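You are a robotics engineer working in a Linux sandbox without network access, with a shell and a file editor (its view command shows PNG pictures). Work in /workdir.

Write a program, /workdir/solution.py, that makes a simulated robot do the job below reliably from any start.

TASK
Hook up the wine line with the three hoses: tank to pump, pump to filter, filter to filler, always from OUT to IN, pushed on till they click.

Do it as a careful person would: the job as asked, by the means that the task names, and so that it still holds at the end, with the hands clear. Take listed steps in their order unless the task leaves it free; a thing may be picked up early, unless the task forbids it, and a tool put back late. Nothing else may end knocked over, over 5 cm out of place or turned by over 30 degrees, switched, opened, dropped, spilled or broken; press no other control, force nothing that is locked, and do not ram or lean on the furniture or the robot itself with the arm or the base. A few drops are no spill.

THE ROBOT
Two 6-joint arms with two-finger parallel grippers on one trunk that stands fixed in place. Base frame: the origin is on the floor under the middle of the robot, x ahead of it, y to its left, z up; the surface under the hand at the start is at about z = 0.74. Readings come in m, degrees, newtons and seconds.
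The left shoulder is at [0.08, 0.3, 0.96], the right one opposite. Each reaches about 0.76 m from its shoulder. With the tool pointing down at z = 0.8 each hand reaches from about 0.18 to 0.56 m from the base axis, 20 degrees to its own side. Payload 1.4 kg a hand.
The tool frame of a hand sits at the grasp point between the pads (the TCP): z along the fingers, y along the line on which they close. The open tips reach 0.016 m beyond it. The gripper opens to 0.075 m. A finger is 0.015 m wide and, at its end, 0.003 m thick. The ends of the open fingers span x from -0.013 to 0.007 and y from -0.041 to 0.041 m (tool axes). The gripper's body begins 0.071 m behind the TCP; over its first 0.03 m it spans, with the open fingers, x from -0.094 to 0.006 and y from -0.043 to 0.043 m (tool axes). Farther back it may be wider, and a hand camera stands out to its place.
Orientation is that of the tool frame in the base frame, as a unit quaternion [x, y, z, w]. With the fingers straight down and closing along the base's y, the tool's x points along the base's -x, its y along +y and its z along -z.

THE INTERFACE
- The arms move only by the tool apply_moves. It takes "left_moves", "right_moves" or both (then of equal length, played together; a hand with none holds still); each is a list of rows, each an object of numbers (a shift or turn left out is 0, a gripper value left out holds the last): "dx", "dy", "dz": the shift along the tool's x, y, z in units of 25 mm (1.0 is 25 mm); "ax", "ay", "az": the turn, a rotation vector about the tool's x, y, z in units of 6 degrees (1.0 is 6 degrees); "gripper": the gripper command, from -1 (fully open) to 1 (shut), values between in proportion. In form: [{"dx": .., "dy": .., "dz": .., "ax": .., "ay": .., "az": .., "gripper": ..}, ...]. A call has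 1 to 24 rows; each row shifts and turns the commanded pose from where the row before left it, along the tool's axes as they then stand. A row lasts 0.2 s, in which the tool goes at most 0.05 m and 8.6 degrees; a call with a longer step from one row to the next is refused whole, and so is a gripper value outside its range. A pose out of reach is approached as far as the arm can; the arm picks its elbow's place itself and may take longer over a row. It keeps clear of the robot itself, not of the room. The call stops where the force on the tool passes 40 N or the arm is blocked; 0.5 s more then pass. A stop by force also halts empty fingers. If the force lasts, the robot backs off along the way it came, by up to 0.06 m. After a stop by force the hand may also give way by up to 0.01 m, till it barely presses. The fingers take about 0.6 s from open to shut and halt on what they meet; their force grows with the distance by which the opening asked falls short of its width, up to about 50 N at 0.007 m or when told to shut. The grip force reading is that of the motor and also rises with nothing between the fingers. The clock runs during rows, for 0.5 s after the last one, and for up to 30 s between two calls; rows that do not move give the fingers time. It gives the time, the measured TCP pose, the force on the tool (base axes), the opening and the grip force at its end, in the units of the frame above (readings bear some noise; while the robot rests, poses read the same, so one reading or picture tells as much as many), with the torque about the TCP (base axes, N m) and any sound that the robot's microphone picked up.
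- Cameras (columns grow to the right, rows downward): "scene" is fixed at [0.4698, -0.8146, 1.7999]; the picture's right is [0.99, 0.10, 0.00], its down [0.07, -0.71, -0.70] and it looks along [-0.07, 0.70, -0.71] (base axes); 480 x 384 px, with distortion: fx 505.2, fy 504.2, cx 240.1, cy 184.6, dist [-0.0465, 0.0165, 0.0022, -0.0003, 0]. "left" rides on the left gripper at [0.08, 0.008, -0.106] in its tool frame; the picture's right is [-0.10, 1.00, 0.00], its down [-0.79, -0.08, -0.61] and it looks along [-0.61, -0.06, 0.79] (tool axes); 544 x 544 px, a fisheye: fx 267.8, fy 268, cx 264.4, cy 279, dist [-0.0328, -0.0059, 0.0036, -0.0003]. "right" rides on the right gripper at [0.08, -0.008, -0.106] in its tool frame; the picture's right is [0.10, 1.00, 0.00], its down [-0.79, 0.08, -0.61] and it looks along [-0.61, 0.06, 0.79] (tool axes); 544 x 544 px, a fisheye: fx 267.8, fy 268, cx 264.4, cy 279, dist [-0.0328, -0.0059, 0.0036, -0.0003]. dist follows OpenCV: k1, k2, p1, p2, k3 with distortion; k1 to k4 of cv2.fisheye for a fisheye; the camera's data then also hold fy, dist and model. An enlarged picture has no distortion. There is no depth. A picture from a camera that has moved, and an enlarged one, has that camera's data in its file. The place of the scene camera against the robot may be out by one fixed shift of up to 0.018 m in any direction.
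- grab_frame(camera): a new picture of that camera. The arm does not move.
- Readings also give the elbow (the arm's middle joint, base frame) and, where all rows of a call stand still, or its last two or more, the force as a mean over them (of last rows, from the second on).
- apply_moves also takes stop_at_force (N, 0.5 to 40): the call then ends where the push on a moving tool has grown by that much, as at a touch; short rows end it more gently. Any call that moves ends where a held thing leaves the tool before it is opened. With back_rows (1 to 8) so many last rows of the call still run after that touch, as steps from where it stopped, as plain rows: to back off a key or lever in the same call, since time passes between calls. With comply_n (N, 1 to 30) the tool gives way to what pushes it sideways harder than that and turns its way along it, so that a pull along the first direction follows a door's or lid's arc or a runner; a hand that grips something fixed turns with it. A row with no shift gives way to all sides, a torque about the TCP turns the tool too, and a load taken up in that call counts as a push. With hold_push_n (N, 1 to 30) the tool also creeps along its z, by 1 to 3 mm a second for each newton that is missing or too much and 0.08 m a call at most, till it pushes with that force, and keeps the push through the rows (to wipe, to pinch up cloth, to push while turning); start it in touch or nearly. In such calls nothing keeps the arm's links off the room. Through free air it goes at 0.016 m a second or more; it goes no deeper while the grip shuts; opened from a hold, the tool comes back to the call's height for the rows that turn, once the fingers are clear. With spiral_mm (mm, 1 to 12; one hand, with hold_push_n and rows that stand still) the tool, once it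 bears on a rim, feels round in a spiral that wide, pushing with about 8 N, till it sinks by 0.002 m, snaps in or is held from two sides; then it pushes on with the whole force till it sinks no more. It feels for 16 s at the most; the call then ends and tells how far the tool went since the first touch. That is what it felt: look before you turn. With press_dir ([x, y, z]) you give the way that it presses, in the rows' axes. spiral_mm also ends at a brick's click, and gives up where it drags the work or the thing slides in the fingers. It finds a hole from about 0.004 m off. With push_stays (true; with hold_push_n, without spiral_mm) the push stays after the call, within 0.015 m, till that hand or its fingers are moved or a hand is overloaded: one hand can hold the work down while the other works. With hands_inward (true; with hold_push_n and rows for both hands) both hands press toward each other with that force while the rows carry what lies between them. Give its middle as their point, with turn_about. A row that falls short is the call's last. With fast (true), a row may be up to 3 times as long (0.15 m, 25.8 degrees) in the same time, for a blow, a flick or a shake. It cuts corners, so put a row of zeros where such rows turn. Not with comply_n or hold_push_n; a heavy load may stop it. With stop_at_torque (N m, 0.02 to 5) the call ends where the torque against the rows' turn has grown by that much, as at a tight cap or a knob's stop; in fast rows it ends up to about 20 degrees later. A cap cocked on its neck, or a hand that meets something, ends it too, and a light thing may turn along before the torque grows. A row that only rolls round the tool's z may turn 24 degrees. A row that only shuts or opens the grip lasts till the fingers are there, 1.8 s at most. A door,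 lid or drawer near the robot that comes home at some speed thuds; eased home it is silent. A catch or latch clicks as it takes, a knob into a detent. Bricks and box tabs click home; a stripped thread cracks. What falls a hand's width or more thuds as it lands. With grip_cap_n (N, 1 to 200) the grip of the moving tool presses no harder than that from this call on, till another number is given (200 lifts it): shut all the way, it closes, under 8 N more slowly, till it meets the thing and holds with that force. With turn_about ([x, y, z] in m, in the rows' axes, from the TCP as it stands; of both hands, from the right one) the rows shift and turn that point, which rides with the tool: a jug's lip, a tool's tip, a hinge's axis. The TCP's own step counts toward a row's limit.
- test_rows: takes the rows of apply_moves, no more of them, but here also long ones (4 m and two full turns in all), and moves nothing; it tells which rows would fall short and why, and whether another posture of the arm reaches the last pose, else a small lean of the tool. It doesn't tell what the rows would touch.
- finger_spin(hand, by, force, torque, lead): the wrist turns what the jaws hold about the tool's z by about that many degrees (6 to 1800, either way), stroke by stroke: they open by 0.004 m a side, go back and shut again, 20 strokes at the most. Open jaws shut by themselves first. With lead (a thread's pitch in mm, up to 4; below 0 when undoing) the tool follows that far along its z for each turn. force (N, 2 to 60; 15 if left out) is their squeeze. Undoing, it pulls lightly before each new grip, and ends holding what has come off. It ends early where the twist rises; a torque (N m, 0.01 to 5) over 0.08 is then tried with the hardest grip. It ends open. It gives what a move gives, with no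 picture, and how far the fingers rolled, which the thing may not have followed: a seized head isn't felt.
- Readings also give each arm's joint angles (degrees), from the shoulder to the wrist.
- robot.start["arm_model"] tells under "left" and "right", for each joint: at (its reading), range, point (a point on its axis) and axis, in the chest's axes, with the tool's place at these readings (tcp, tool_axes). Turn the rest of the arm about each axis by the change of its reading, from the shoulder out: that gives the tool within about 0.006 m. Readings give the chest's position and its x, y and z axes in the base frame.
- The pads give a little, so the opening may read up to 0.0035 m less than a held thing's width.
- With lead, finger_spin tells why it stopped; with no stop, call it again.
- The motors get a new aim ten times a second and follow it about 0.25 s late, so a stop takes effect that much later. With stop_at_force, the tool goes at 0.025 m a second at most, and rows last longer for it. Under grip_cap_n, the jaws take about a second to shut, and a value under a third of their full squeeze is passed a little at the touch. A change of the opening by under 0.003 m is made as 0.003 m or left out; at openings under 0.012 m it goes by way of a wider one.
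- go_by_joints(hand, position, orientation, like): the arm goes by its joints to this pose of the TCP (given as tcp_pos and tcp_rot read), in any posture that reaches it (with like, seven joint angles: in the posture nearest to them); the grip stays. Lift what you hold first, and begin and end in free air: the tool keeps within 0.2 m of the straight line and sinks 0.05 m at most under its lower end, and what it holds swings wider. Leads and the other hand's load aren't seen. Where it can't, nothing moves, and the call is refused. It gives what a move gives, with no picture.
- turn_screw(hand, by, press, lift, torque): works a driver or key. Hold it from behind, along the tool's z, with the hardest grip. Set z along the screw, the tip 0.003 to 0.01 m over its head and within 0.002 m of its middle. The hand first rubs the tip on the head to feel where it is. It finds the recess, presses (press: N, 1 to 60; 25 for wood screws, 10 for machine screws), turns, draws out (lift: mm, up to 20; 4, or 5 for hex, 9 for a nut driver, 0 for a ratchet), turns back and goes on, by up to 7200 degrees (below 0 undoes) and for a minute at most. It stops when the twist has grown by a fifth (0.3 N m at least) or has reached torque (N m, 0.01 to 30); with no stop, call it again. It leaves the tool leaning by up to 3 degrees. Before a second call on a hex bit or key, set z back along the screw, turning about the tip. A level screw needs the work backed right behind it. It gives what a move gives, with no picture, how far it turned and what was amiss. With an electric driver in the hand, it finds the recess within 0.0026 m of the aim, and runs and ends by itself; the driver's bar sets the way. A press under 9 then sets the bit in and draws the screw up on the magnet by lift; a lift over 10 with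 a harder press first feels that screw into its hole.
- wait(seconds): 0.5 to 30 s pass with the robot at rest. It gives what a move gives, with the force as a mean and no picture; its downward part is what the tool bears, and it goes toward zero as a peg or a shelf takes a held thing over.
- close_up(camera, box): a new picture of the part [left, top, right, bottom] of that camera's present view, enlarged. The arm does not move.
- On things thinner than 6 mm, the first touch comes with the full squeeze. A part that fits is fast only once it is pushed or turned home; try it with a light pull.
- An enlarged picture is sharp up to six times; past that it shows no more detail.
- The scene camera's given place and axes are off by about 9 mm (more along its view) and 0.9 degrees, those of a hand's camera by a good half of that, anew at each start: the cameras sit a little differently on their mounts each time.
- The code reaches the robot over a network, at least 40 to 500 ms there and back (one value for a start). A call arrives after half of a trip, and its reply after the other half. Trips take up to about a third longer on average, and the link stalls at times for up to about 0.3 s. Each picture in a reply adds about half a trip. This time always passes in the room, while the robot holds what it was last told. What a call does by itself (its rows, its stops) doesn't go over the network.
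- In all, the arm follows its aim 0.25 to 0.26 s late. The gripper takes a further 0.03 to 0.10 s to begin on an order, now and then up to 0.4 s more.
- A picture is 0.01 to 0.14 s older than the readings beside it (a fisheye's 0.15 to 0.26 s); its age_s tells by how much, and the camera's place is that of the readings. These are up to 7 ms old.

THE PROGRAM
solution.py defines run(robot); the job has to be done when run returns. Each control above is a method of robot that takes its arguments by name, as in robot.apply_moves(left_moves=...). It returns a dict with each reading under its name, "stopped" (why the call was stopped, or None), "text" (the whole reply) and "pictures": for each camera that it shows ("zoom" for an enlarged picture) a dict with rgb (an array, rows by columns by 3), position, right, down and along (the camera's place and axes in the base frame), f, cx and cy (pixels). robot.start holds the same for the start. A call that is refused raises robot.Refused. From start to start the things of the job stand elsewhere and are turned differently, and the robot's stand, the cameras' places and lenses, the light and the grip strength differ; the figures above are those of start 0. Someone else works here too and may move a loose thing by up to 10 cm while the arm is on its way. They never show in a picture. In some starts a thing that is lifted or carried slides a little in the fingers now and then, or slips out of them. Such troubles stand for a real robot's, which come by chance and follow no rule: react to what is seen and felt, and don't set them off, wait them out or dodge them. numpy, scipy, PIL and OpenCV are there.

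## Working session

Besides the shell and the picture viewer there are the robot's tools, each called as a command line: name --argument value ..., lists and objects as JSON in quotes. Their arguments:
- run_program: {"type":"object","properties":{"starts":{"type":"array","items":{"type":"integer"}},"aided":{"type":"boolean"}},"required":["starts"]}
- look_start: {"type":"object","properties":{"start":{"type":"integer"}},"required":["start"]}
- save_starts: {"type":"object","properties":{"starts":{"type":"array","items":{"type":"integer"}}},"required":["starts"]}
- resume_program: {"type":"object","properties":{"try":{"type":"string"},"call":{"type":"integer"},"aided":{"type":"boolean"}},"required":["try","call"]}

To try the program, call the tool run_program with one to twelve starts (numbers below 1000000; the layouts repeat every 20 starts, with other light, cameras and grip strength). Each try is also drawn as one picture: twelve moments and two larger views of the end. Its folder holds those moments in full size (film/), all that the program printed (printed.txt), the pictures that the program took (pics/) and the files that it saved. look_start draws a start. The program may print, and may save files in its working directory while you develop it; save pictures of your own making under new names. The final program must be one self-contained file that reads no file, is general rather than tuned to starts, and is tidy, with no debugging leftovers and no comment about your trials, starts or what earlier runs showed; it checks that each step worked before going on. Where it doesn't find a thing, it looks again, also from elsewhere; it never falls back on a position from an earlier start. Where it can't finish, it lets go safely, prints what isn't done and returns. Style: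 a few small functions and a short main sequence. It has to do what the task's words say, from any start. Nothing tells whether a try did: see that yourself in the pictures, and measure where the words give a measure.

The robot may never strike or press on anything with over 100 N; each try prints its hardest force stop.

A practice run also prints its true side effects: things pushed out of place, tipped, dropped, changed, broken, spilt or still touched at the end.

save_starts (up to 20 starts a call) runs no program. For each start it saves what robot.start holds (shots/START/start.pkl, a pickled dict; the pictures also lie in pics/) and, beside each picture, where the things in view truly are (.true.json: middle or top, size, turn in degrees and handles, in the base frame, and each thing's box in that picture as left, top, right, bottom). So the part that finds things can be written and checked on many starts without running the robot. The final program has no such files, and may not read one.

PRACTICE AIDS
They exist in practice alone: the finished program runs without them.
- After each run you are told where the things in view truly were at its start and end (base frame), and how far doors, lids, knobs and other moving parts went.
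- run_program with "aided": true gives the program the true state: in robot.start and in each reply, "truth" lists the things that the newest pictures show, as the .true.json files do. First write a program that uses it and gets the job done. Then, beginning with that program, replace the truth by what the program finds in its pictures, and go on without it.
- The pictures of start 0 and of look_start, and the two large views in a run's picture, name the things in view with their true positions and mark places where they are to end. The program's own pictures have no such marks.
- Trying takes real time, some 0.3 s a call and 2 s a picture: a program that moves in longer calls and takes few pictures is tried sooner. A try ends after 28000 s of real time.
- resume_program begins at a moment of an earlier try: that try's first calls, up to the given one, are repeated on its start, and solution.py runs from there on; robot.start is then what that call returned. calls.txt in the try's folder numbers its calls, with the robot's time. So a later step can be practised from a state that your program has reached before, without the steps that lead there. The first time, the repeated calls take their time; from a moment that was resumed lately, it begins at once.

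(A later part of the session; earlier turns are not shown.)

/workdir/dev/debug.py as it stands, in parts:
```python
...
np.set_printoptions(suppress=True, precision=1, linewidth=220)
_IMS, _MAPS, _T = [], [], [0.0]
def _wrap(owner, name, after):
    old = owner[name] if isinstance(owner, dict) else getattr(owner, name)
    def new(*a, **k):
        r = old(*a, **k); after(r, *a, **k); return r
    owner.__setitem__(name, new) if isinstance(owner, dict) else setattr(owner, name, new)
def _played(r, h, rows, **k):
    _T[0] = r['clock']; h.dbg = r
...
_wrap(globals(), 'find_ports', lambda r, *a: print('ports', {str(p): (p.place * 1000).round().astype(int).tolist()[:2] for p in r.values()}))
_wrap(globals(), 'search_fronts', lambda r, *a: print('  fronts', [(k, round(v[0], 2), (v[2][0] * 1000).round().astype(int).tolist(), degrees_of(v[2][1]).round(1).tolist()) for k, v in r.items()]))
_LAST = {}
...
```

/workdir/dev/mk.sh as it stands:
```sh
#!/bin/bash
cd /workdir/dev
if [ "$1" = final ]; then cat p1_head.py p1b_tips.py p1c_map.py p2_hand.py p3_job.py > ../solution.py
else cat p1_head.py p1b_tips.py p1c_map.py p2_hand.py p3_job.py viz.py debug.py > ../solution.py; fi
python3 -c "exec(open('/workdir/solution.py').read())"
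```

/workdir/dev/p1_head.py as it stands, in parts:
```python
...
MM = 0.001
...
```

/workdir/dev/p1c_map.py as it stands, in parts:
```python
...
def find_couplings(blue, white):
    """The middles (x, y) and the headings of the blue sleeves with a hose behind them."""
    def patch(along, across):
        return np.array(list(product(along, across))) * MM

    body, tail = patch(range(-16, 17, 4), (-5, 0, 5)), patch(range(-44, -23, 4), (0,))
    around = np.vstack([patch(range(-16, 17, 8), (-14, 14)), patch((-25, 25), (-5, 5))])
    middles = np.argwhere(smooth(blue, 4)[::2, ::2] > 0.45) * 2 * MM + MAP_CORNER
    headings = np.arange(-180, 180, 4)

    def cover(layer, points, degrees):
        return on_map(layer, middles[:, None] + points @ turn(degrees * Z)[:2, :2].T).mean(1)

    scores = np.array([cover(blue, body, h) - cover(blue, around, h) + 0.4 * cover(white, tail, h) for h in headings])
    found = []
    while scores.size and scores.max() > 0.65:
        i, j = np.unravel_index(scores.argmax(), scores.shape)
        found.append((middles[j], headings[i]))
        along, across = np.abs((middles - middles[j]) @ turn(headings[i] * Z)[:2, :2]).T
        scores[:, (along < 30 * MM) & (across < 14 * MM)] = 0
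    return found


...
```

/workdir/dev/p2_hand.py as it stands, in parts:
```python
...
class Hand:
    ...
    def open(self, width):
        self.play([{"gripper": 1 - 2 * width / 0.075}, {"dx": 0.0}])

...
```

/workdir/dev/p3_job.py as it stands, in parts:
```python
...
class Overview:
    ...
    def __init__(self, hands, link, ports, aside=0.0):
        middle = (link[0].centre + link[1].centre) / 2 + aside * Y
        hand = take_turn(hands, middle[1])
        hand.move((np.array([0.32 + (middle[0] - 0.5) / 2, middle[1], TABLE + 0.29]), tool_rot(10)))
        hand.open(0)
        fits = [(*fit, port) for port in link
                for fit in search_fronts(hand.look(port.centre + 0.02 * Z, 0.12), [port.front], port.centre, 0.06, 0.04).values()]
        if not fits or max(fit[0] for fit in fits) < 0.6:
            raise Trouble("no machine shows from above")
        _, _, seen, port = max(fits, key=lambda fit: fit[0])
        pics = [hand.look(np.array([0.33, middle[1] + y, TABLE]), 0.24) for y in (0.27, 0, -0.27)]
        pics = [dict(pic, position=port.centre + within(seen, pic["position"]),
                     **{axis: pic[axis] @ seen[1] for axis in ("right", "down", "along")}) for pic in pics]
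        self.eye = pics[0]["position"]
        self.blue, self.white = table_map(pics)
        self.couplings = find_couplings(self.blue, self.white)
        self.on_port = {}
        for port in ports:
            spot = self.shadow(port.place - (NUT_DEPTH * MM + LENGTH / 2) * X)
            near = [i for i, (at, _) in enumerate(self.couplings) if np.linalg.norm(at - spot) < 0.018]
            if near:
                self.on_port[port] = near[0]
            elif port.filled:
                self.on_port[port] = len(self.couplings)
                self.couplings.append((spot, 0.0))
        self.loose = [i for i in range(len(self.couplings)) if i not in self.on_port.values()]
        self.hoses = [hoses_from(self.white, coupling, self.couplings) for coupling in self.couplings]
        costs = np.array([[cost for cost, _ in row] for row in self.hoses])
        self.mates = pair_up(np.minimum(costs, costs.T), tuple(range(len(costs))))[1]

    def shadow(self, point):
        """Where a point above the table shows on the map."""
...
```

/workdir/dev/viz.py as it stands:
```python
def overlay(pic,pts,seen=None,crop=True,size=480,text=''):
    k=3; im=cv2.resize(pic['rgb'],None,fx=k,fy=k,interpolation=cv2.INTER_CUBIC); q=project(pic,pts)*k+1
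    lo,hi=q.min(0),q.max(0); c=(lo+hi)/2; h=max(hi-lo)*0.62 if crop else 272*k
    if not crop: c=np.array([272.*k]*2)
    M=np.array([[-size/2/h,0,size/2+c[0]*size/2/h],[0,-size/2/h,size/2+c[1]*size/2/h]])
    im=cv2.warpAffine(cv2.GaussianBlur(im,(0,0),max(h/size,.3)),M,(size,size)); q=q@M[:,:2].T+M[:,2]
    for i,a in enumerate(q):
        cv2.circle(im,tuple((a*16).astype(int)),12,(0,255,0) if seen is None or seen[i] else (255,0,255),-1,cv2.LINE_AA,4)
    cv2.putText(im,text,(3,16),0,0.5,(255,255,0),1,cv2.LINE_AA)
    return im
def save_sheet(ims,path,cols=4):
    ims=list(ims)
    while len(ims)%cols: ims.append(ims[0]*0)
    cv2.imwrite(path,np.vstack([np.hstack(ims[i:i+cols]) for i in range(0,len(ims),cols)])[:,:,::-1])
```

run_program --starts '[1]' --aided true

```text
start 1: the program crashed; ended at 125 s after 75 calls; force stops 0; side effects: none; picture: runs/011_start1/film.png
truly, at the start (base frame, m): wine hose middle [0.315, 0.252, 0.745]; hose coupling middle [0.433, 0.326, 0.749], turned -95.0 degrees; hose coupling middle [0.418, 0.157, 0.749], turned -95.0 degrees; wine hose middle [0.257, -0.017, 0.744]; hose coupling middle [0.319, 0.109, 0.749], turned -64.0 degrees; hose coupling middle [0.395, -0.043, 0.749], turned -64.0 degrees; wine hose middle [0.236, -0.248, 0.744]; hose coupling middle [0.355, -0.176, 0.749], turned -96.0 degrees; hose coupling middle [0.338, -0.344, 0.749], turned -96.0 degrees
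truly, at the end (base frame, m): wine hose middle [0.315, 0.252, 0.745]; hose coupling middle [0.433, 0.326, 0.749], turned -95.0 degrees; hose coupling middle [0.418, 0.157, 0.749], turned -95.0 degrees; wine hose middle [0.257, -0.017, 0.744]; hose coupling middle [0.319, 0.109, 0.749], turned -64.0 degrees; hose coupling middle [0.395, -0.043, 0.749], turned -64.0 degrees; wine hose middle [0.236, -0.248, 0.744]; hose coupling middle [0.355, -0.176, 0.749], turned -96.0 degrees; hose coupling middle [0.338, -0.344, 0.749], turned -96.0 degrees
03], [-1.6, -3.9, 4.7])]
  coupling t=61.1 [268.8 616.4 772.2] [  -2.7   -0.3 -169. ] moved [19.8  2.4 23.3] 0.0
TANK OUT: the coupling is not where it was
  fronts [('TANK', np.float64(0.99), [521, 282, 801], [0.6, -3.1, 4.3])]
  fronts [('PUMP', np.float64(0.97), [537, 77, 798], [0.5, -3.0, 4.1])]
view t=72.5 [(0, [322, 102], 28, 2, 17, 254), (1, [424, 148], -4, 3, 7, 386), (2, [398, -52], 28, 0, 16, 127), (3, [440, 318], -8, 1, 6, 94), (4, [360, -186], -8, 5, 22, 24), (5, [340, -358], -12, 4, 22, 366), (6, [266, 614], -180, None, 70, 415), (7, [342, -344], 16, None, 23, 371)] {}
  fronts [('TANK', np.float64(1.0), [514, 276, 803], [-1.6, -3.8, 4.8])]
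  coupling t=87.7 [247.  614.  748.9] [  -0.   -0. -180.] moved [0. 0. 0.] 0.0
TANK OUT: the coupling is not where it was
  fronts [('TANK', np.float64(0.99), [517, 275, 800], [-0.4, -3.3, 4.5])]
  fronts [('PUMP', np.float64(0.63), [532, 71, 802], [-0.6, -3.2, 4.3])]
view t=95.2 [(0, [322, 102], 24, 2, 15, 254), (1, [358, -186], -8, 5, 21, 397), (2, [398, -52], 28, 0, 15, 133), (3, [438, 320], -4, 4, 6, 96), (4, [422, 150], -4, 3, 6, 390), (5, [340, -356], -8, 1, 22, 362), (6, [268, 614], -180, None, 78, 431)] {}
  fronts [('TANK', np.float64(1.0), [514, 276, 803], [-1.6, -3.8, 4.8])]
  coupling t=111.8 [241.7 659.6 751.1] [   0.5    0.1 -173.4] moved [-7.3 45.6  2.2] 0.0
TANK OUT: the coupling is not where it was
  fronts [('TANK', np.float64(0.99), [520, 278, 801], [0.2, -3.3, 4.3])]
  fronts [('PUMP', np.float64(0.98), [534, 73, 801], [0.0, -3.3, 4.1])]
view t=123.1 [(0, [358, -186], -8, 5, 20, 22), (1, [322, 102], 28, 3, 17, 248), (2, [424, 150], -4, 4, 6, 391), (3, [396, -52], 28, 1, 17, 134), (4, [438, 320], -4, 2, 6, 92), (5, [340, -358], -8, 0, 21, 377), (6, [268, 614], -180, None, 87, 423), (7, [342, -344], 16, None, 22, 366)] {}
real 127
Traceback (most recent call last):
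  File "solution.py", line 873, in run
    try: _run(robot)
         ~~~~^^^^^^^
  File "solution.py", line 803, in run
    connect(hands, link, port, ports.values(), aside)
    ~~~~~~~^^^^^^^^^^^^^^^^^^^^^^^^^^^^^^^^^^^^^^^^^^
  File "solution.py", line 771, in connect
    end = view.mates.get(view.on_port[link[0]])
                         ~~~~~~~~~~~~^^^^^^^^^
KeyError: <<run_path>.Port object at 0x7f2e68b70ad0>
```

View /workdir/runs/011_start1/maps.png

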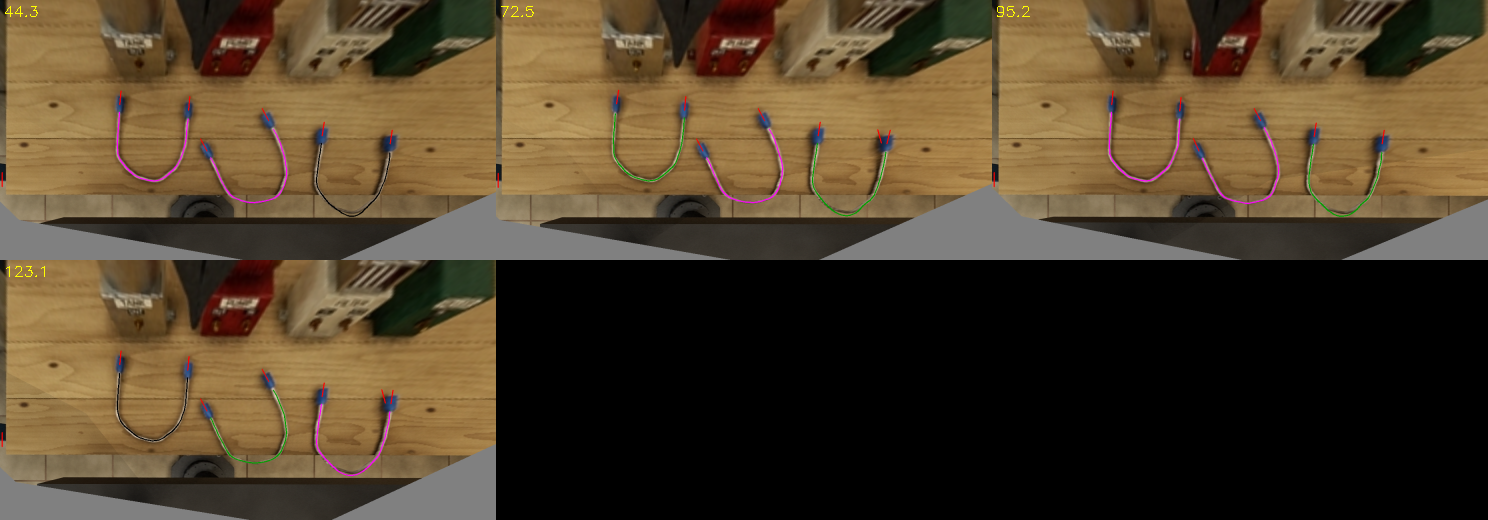

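```bash
cd /workdir && head -14 runs/011_start1/printed.txt | cut -c1-260
```

```text
mount left [  83.8    7.  -111. ]
mount right [  82.    -4.5 -106.7]
  fronts [('TANK', np.float64(0.98), [515, 270, 805], [-2.8, -3.5, 4.8])]
  fronts [('PUMP', np.float64(0.95), [532, 66, 815], [-2.9, -3.1, 4.3])]
  fronts [('FILTER', np.float64(0.96), [518, -148, 807], [2.0, -3.1, -0.6]), ('PUMP', np.float64(0.98), [521, 73, 814], [2.1, -2.5, -0.5])]
  fronts [('FILLER', np.float64(0.96), [516, -353, 799], [1.8, -2.5, -1.1])]
ports {'TANK OUT': [512, 263], 'PUMP OUT': [512, 102], 'PUMP IN': [512, 36], 'FILTER IN': [509, -118], 'FILTER OUT': [509, -184], 'FILLER IN': [512, -355]}
  fronts [('TANK', np.float64(0.98), [519, 279, 801], [0.1, -3.3, 4.4])]
  fronts [('PUMP', np.float64(0.98), [534, 75, 801], [0.0, -3.2, 4.2])]
view t=44.3 [(0, [322, 102], 28, 1, 16, 248), (1, [398, -52], 28, 0, 17, 131), (2, [360, -186], -8, 5, 23, 396), (3, [438, 320], -4, 4, 6, 88), (4, [424, 148], -4, 3, 6, 385), (5, [340, -356], -8, 2, 24, 370), (6, [268, 614], -180, None, 84, 428)] {}
  fronts [('TANK', np.float64(1.0), [514, 275, 803], [-1.6, -3.9, 4.7])]
  coupling t=61.1 [268.8 616.4 772.2] [  -2.7   -0.3 -169. ] moved [19.8  2.4 23.3] 0.0
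TANK OUT: the coupling is not where it was
  fronts [('TANK', np.float64(0.99), [521, 282, 801], [0.6, -3.1, 4.3])]
```

```bash
cd /workdir/dev && python3 - <<'E'
t=open('p3_job.py').read()
t=t.replace('''        self.loose = [i for i in range(len(self.couplings)) if i not in self.on_port.values()]
''','').replace('''tuple(range(len(costs))))[1]
''','''tuple(range(len(costs))))[1]
        self.loose = [i for i in self.mates if i not in self.on_port.values()]
''').replace('view.mates.get(view.on_port[link[0]])','view.mates.get(view.on_port.get(link[0]))')
open('p3_job.py','w').write(t)
t=open('p1c_map.py').read()
t=t.replace('(across < 14 * MM)','(across < 17 * MM)')
open('p1c_map.py','w').write(t)
t=open('debug.py').read()
t=t.replace("_IMS, _MAPS, _T = [], [], [0.0]\n","""_IMS, _MAPS, _T = [], [], [0.0]
import builtins
_LOG = open('log.txt', 'w') if __name__ != '__main__' else None
def print(*a):
    builtins.print(*a, file=_LOG, flush=True)
    if not str(a[0]).startswith(('  ', 'view', 'mount', 'ports')): builtins.print(f'[{_T[0]}]', *a)
""").replace("round(v[0], 2)","round(float(v[0]), 2)")
open('debug.py','w').write(t)
E
./mk.sh
```

```text
(no output)
```

run_program --starts '[1]' --aided true

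```text
start 1: the program ran to its end; ended at 574 s after 430 calls; force stops 2, the hardest at 42 N; side effects: none; picture: runs/012_start1/film.png
truly, at the start (base frame, m): wine hose middle [0.315, 0.252, 0.745]; hose coupling middle [0.433, 0.326, 0.749], turned -95.0 degrees; hose coupling middle [0.418, 0.157, 0.749], turned -95.0 degrees; wine hose middle [0.257, -0.017, 0.744]; hose coupling middle [0.319, 0.109, 0.749], turned -64.0 degrees; hose coupling middle [0.395, -0.043, 0.749], turned -64.0 degrees; wine hose middle [0.236, -0.248, 0.744]; hose coupling middle [0.355, -0.176, 0.749], turned -96.0 degrees; hose coupling middle [0.338, -0.344, 0.749], turned -96.0 degrees
truly, at the end (base frame, m): wine hose middle [0.382, 0.152, 0.773]; hose coupling middle [0.485, 0.27, 0.79], turned -90.0 degrees; hose coupling middle [0.485, 0.032, 0.79], turned -91.0 degrees; wine hose middle [0.257, -0.017, 0.744]; hose coupling middle [0.319, 0.109, 0.749], turned -64.0 degrees; hose coupling middle [0.395, -0.043, 0.749], turned -64.0 degrees; wine hose middle [0.236, -0.248, 0.744]; hose coupling middle [0.355, -0.176, 0.749], turned -96.0 degrees; hose coupling middle [0.338, -0.344, 0.749], turned -96.0 degrees
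[73.0] TANK OUT: the left hand was stopped: stopped in row 5 (left hand): the held thing left the tool; the commanded pose is now the measured one
[173.1] TANK OUT: no click at TANK OUT
[279.9] PUMP IN: the coupling is not where it was
[402.3] PUMP OUT: the coupling is not where it was
[431.3] PUMP OUT: the coupling is not where it was
[459.1] PUMP OUT: the coupling is not where it was
[467.0] FILTER IN: no coupling for FILTER IN in sight
[475.0] FILTER IN: no coupling for FILTER IN in sight
[483.3] FILTER IN: no coupling for FILTER IN in sight
[511.3] FILTER OUT: the coupling is not where it was
[533.7] FILTER OUT: the coupling is not where it was
[535.9] FILTER OUT: no coupling for FILTER OUT in sight
[547.0] FILLER IN: no coupling for FILLER IN in sight
[555.8] FILLER IN: no coupling for FILLER IN in sight
[564.9] FILLER IN: no coupling for FILLER IN in sight
[573.5] real 735
```

```bash
cd /workdir && grep -v fronts runs/012_start1/log.txt | cut -c1-200 | head -75
```

```text
mount left [  83.8    7.  -111. ]
mount right [  82.    -4.4 -106.8]
ports {'TANK OUT': [512, 263], 'PUMP OUT': [512, 103], 'PUMP IN': [512, 37], 'FILTER IN': [509, -118], 'FILTER OUT': [509, -184], 'FILLER IN': [512, -355]}
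view t=44.0 [(0, [322, 102], 28, 2, 18, 231), (1, [358, -184], -8, 5, 23, 392), (2, [398, -52], 28, 0, 18, 130), (3, [424, 150], -4, 4, 6, 387), (4, [438, 320], -4, 3, 6, 106), (5, [340, -356], -8, 1,
  coupling t=58.2 [455.2 327.8 757.8] [-0.1 -2.4 -0.6] moved [-1.7  9.2  8.9] 0.91
  coupling t=60.9 [455.3 328.  757.8] [-0.2 -2.9 -0.5] moved [ 0.1  0.2 -0. ] 0.87
  coupling t=62.7 [453.6 327.3 757.7] [-0.1 -2.4 -0.7] moved [-1.8 -0.7 -0.1] 0.84
  ! t=69.6 left stopped=stopped in row 5 (left hand): the held thing left the tool; the commanded pose is now the measured one heard=None F=[-0.4, 0.4, -0.6]
TANK OUT: the left hand was stopped: stopped in row 5 (left hand): the held thing left the tool; the commanded pose is now the measured one
view t=76.6 [(0, [322, 102], 28, 3, 16, 253), (1, [446, 318], -4, 2, 6, 100), (2, [424, 148], -4, 1, 6, 386), (3, [398, -52], 28, 0, 17, 126), (4, [358, -184], -8, 5, 22, 392), (5, [342, -358], -12, 4
  coupling t=90.5 [460.5 326.4 757.8] [-0.2 -2.6 -0.2] moved [-4.4  9.8  8.9] 0.89
  coupling t=93.2 [460.7 326.9 758.1] [-0.2 -2.9 -0.1] moved [0.2 0.4 0.3] 0.87
  coupling t=95.0 [460.5 326.6 758.1] [-0.2 -2.9 -0.4] moved [-0.2 -0.3 -0.1] 0.87
  dock t=105.0 mouth [-56.8   0.4  -4.5] rot [0.2 6.2 0. ] held [19.4  0.4  2.7] [0.2 6.2 0. ] n 369 [-0.3  0.   0.4] 0.62 F [-3.1 -0.3  2.2]
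  dock t=107.0 mouth [-33.8   0.1   0.9] rot [-0.4 -5.4  0.3] held [19.6  0.2  5.5] [0.2 0.5 0. ] n 336 [-0.8 -0.3  0.1] 0.82 F [-3.2  0.4  2.5]
  dock t=108.7 mouth [-24.1  -0.2   1.4] rot [ 0.2 -0.9  0.2] held [19.7  0.3  5.8] [0.2 0.3 0.1] n 310 [-0.4 -0.2  0.1] 0.88 F [-1.  -0.3 -1.6]
  dock t=110.5 mouth [-24.3  -0.2   0.7] rot [ 0.1 -0.  -0. ] held [19.8  0.1  5.6] [ 0.2  0.4 -0. ] n 312 [-0.3  0.1  0.1] 0.8 F [-1.5 -0.4 -1.6]
  dock t=112.7 mouth [-19.4  -0.4   1.2] rot [-0.1 -0.4 -0. ] held [20.2  0.3  5.8] [0.2 0.  0.1] n 307 [-0.3 -0.2  0.1] 0.84 F [-3.9  0.2  1.8]
  dock t=114.8 mouth [-17.8   0.2   0.6] rot [0.1 0.2 0. ] held [19.7 -0.   5.9] [ 0.2  0.3 -0.1] n 312 [-0.3 -0.2  0.1] 0.86 F [-6.9  0.1  4. ]
  dock t=117.0 mouth [-13.9   0.1   0.5] rot [0.1 0.2 0. ] held [19.9  0.4  6. ] [0.2 0.1 0. ] n 294 [-0.3 -0.   0.3] 0.87 F [-8.9 -0.1  6.9]
  dock t=119.2 mouth [-12.7   0.1   0.6] rot [ 0.2  0.6 -0. ] held [19.7  0.1  5.5] [ 0.2  0.2 -0.1] n 302 [-0.2  0.1  0.1] 0.81 F [-14.    0.4  10.9]
  dock t=121.5 mouth [-12.2   0.1   0.7] rot [ 0.5 -3.5 -0.1] held [19.4 -0.   7.5] [ 0.2 -4.8 -0.2] n 301 [-0.1  0.   0.3] 0.84 F [-17.1   0.8  15. ]
  dock t=123.6 mouth [-12.1   0.    0.8] rot [ 0.6 -4.2 -0.2] held [19.3 -0.1  8. ] [ 0.2 -6.2 -0.3] n 300 [-0.   0.1 -0.2] 0.86 F [-21.6   0.2  20.7]
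  ! t=125.6 left stopped=stopped in row 4 (left hand): the force on the tool passed its limit at 42 N (the readings are from after the stop); the commanded pose is now the measured one heard=None F=[-
  dock t=125.6 mouth [-11.9   0.    1. ] rot [ 0.8 -5.6 -0.1] held [19.   0.1  9.1] [ 0.2 -8.9 -0.2] n 297 [0.1 0.1 0. ] 0.8 F [-2.3 -1.   7.9]
  dock t=129.5 mouth [-25.4   0.8  -1.7] rot [ 0.5 -4.3 -0.3] held [19.2  0.1  8.3] [ 0.2 -6.8 -0.2] n 327 [ 0.  -0.1  0.4] 0.81 F [ 3.7 -0.2 -3.4]
  dock t=131.3 mouth [-37.5   0.3   0. ] rot [0.3 0.1 0.1] held [19.2  0.3  8.5] [ 0.2 -6.9 -0.1] n 343 [0.3 0.2 0.3] 0.76 F [ 1.6 -0.4 -3.2]
  dock t=133.1 mouth [-23.7   0.6   2. ] rot [ 0.2 -0.3  0.3] held [19.2  0.1  8.5] [ 0.2 -6.9 -0.2] n 322 [0.3 0.4 0.2] 0.76 F [-3.9 -0.1  1.4]
  dock t=134.9 mouth [-24.6  -0.1  -0.5] rot [-0.3  0.3  0.1] held [19.2  0.5  8.5] [ 0.2 -7.  -0. ] n 319 [0.4 0.3 0.1] 0.81 F [-3.7  0.3  1.1]
  dock t=137.0 mouth [-20.6  -0.1   0.1] rot [-0.2  0.4  0.1] held [19.1  0.2  8.3] [ 0.2 -6.8 -0.1] n 314 [ 0.4  0.2 -0.1] 0.76 F [-4.3 -0.2  1.4]
  dock t=139.2 mouth [-19.8  -0.1  -0.4] rot [-0.   0.9  0.1] held [19.2  0.   8.4] [ 0.2 -6.9 -0.2] n 314 [0.4 0.3 0.1] 0.77 F [-6.9  0.2  3.9]
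  dock t=141.4 mouth [-19.9  -0.1  -0.4] rot [0.1 1.7 0.2] held [19.1  0.1  8.5] [ 0.2 -7.1 -0.2] n 309 [ 0.5  0.4 -0. ] 0.73 F [-12.6  -0.7  10.9]
  dock t=145.0 mouth [-26.3   0.6  -2.9] rot [-0.1  0.3  0. ] held [19.9  0.   8.5] [ 0.2 -7.7 -0.2] n 344 [0.5 0.1 0.4] 0.78 F [ 3.8 -0.5 -1.7]
  dock t=146.7 mouth [-35.3   0.5  -0.7] rot [ 0.2  0.3 -0.2] held [19.3  0.1  8.7] [ 0.2 -7.3 -0.2] n 350 [0.5 0.1 0.2] 0.8 F [ 4.2  0.2 -2.5]
  dock t=148.6 mouth [-22.9  -1.3   3.5] rot [-0.2 -0.5 -0. ] held [19.2  0.4  8.4] [ 0.2 -7.2 -0. ] n 301 [0.4 0.3 0.1] 0.79 F [-3.9  0.3  1.2]
  dock t=150.3 mouth [-24.1  -0.4   0.1] rot [-0.  -0.1 -0. ] held [19.1  0.1  8.2] [ 0.2 -7.1 -0.2] n 322 [0.4 0.2 0.2] 0.79 F [-1.6  0.   0.4]
  dock t=152.5 mouth [-20.6  -0.7  -0.3] rot [-0.1 -0.2  0. ] held [19.2  0.1  8.5] [ 0.2 -7.2 -0.2] n 313 [0.4 0.3 0. ] 0.78 F [-4.3 -0.   1.4]
  dock t=154.7 mouth [-17.5   0.1   0.7] rot [-0.1 -0.1  0.2] held [19.2  0.2  8.5] [ 0.2 -7.3 -0.2] n 310 [0.4 0.2 0.2] 0.78 F [-7.  -0.1  4.3]
  dock t=156.8 mouth [-16.1   0.    0.6] rot [0.  0.5 0.1] held [19.3  0.1  8.3] [ 0.2 -7.3 -0.3] n 299 [0.5 0.2 0.2] 0.81 F [-9.8 -0.3  7.9]
  dock t=158.9 mouth [-14.3   0.    0.6] rot [0.1 0.6 0. ] held [19.2 -0.1  8.5] [ 0.2 -7.4 -0.3] n 300 [0.5 0.4 0.1] 0.81 F [-23.8   1.7  10.7]
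  ! t=160.8 left stopped=stopped in row 4 (left hand): the force on the tool passed its limit at 41 N (the readings are from after the stop); the commanded pose is now the measured one heard=None F=[-
  dock t=160.8 mouth [-16.3   0.    0.8] rot [ 0.1  1.6 -0.3] held [19.1  0.1  8.5] [ 0.2 -7.3 -0.2] n 300 [0.6 0.2 0.1] 0.82 F [-6.1  0.3  7.4]
  dock t=164.2 mouth [-24.2   0.7  -1.3] rot [-0.   0.6 -0.4] held [19.5 -0.1  8.4] [ 0.2 -7.6 -0.3] n 331 [0.5 0.2 0.5] 0.83 F [ 4.  -0.2 -3.3]
TANK OUT: no click at TANK OUT
view t=177.1 [(0, [322, 102], 24, 4, 14, 241), (1, [424, 148], 12, 2, 6, 246), (2, [390, 264], 0, 1, 7, 52), (3, [358, -184], -8, 5, 23, 392), (4, [398, -52], 24, 0, 14, 102), (5, [340, -356], -8, 3, 
  coupling t=191.1 [407.7 268.  759.6] [-0.  -2.9  1.2] moved [-1.3  4.  10.7] 0.93
  coupling t=193.8 [408.  269.2 759. ] [-0.  -3.4  1.4] moved [ 0.4  1.3 -0.7] 0.86
  coupling t=195.6 [406.7 269.5 759.1] [-0.  -3.3  1.4] moved [-1.3  0.3  0.2] 0.87
  dock t=205.3 mouth [-56.    1.5  -0.3] rot [-0.2  0.   0.7] held [20.6 -0.2  6.6] [-0.   0.2 -0.3] n 385 [-0.3  0.4  0.1] 0.83 F [-2.7 -0.2  1.9]
  dock t=207.2 mouth [-33.1   0.1   1.9] rot [-0.3 -0.4  0.4] held [19.9  0.2  6.5] [-0.   0.6 -0.2] n 330 [-0.4 -0.1  0.2] 0.85 F [-3.5  0.1  1.7]
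  dock t=209.0 mouth [-24.9  -0.2   0. ] rot [ 0.  -0.3  0.1] held [20.1  0.3  6.7] [-0.   0.4 -0.2] n 322 [-0.4  0.   0.3] 0.9 F [-3.5 -0.1  1.6]
  dock t=211.1 mouth [-21.3  -0.4  -0.1] rot [ 0.1 -0.1  0.1] held [19.9 -0.1  6.6] [-0.   0.6 -0.3] n 311 [-0.4 -0.1  0.2] 0.83 F [-3.5 -0.3  1. ]
  dock t=213.3 mouth [-18.8  -0.3   0. ] rot [ 0.2 -0.2  0.2] held [20.5  0.1  6.7] [-0.   0.  -0.2] n 310 [-0.3 -0.   0.2] 0.82 F [-10.8  -0.5   8.3]
  dock t=215.5 mouth [-19.6  -0.2   0.1] rot [ 0.4  0.9 -0.2] held [19.9  0.5  6.5] [-0.   0.5 -0.1] n 311 [-0.2  0.   0.2] 0.89 F [-20.9  -0.6  18.9]
  dock t=219.0 mouth [-26.9   0.7  -3.4] rot [ 0.3  0.4 -0.3] held [20.3  0.2  6.8] [-0.   0.2 -0.2] n 344 [-0.3 -0.1  0.6] 0.84 F [ 3.5 -0.6 -3.5]
  dock t=220.8 mouth [-34.9   1.5  -0.5] rot [ 0.1  0.1 -0.5] held [20.1  0.1  6.7] [-0.   0.3 -0.3] n 347 [-0.3  0.2  0.1] 0.85 F [ 3.5 -0.4 -2.5]
  dock t=222.5 mouth [-23.   -0.1   3.8] rot [-0.1 -0.4 -0.1] held [20.   0.3  6.7] [-0.   0.4 -0.2] n 319 [-0.4 -0.2 -0.2] 0.8 F [-3.1  1.5  1.3]
  dock t=224.3 mouth [-24.7   0.1  -0.9] rot [0.  0.1 0. ] held [19.9  0.2  6.7] [-0.   0.3 -0.2] n 323 [-0.4 -0.1  0.2] 0.84 F [-3.5  1.4  1.9]
  dock t=226.4 mouth [-20.2  -0.5   0.2] rot [-0.  -0.3  0.1] held [20. -0.  7.] [-0.   0.2 -0.3] n 311 [-0.3 -0.  -0.1] 0.86 F [-3.5  1.   1.7]
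  dock t=228.6 mouth [-19.5  -0.4  -0.1] rot [0.2 0.4 0.3] held [20.1  0.2  6.6] [-0.   0.4 -0.2] n 310 [-0.3 -0.   0.1] 0.8 F [-12.1   1.1   9.1]
  dock t=230.7 mouth [-19.2  -0.4  -0.2] rot [0.3 0.8 0.4] held [20.4  0.2  6.8] [-0.  -0.1 -0.2] n 313 [-0.2 -0.  -0. ] 0.84 F [-21.7   1.   19.4]
  dock t=234.6 mouth [-27.3   0.6  -4. ] rot [0.3 0.3 0.2] held [20.  -0.1  6.5] [-0.   0.2 -0.3] n 345 [-0.3 -0.1  0.2] 0.83 F [ 4.  -0.6 -2.7]
  dock t=236.3 mouth [-33.7   1.2   0.1] rot [ 0.2 -0.4  0. ] held [20.3 -0.   6.6] [-0.  -0.1 -0.3] n 345 [-0.3  0.3 -0.2] 0.87 F [ 3.6 -0.1 -3. ]
  dock t=238.1 mouth [-23.8  -0.9   4.5] rot [-0.1 -0.3  0.1] held [19.9 -0.   6.4] [-0.   0.3 -0.2] n 314 [-0.4 -0.   0.4] 0.83 F [-3.6  0.4  1.9]
  dock t=239.8 mouth [-25.4  -0.8  -0.7] rot [-0.  -0.1  0.1] held [20.2  0.1  6.4] [-0.   0.  -0.2] n 326 [-0.3 -0.1  0.3] 0.86 F [-1.6 -0.3  2.6]
  dock t=241.9 mouth [-20.4  -0.4   0.6] rot [-0.1 -0.3  0.2] held [19.9 -0.   6.6] [-0.   0.2 -0.3] n 312 [-0.4 -0.   0.2] 0.86 F [-3.5 -0.2  1.5]
  dock t=244.1 mouth [-16.8   0.1   0.5] rot [-0.1 -0.6  0.3] held [20.4  0.2  6.7] [-0.  -0.2 -0.2] n 320 [-0.4  0.   0.4] 0.85 F [-7.9  0.6  5.6]
  dock t=246.3 mouth [-15.1   0.1   0.5] rot [-0.2  0.   0.3] held [19.8  0.2  6.6] [-0.   0.2 -0.2] n 305 [-0.3 -0.   0.3] 0.83 F [-8.4 -0.2  6.8]
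  dock t=248.5 mouth [-12.8   0.1   0.6] rot [-0.1  0.3  0.3] held [20.   0.1  7. ] [-0.  -0.  -0.3] n 312 [-0.3 -0.1  0.2] 0.83 F [-14.4   1.1  12.2]
  dock t=250.6 mouth [-11.    0.1   0.5] rot [-0.   0.7  0.3] held [20.1  0.5  6.7] [-0.  -0.1 -0.1] n 304 [-0.2  0.   0.1] 0.86 F [-19.   -0.3  17.5]
  ! t=252.8 left stopped=None heard=snap F=[-18.1, 0.3, 18.2]
  dock t=252.8 mouth [-7.   0.1  0.4] rot [-0.1  0.9  0.3] held [19.9  0.2  6.8] [-0.  -0.1 -0.3] n 287 [-0.2 -0.1  0.3] 0.83 F [-18.8   1.1  17.8]
view t=262.0 [(0, [322, 114], 28, 1, 16, 260), (1, [398, -40], 24, 0, 16, 105), (2, [428, 156], 16, 3, 12, 249), (3, [524, 284], 0, 2, 13, 40), (4, [358, -172], -4, 5, 20, 383), (5, [340, -344], -8, 4
  coupling t=275.3 [448.9 150.5 759. ] [ 0.7 -2.8 24.8] moved [  2.6 -10.8  10.1] 0.36
PUMP IN: the coupling is not where it was
```

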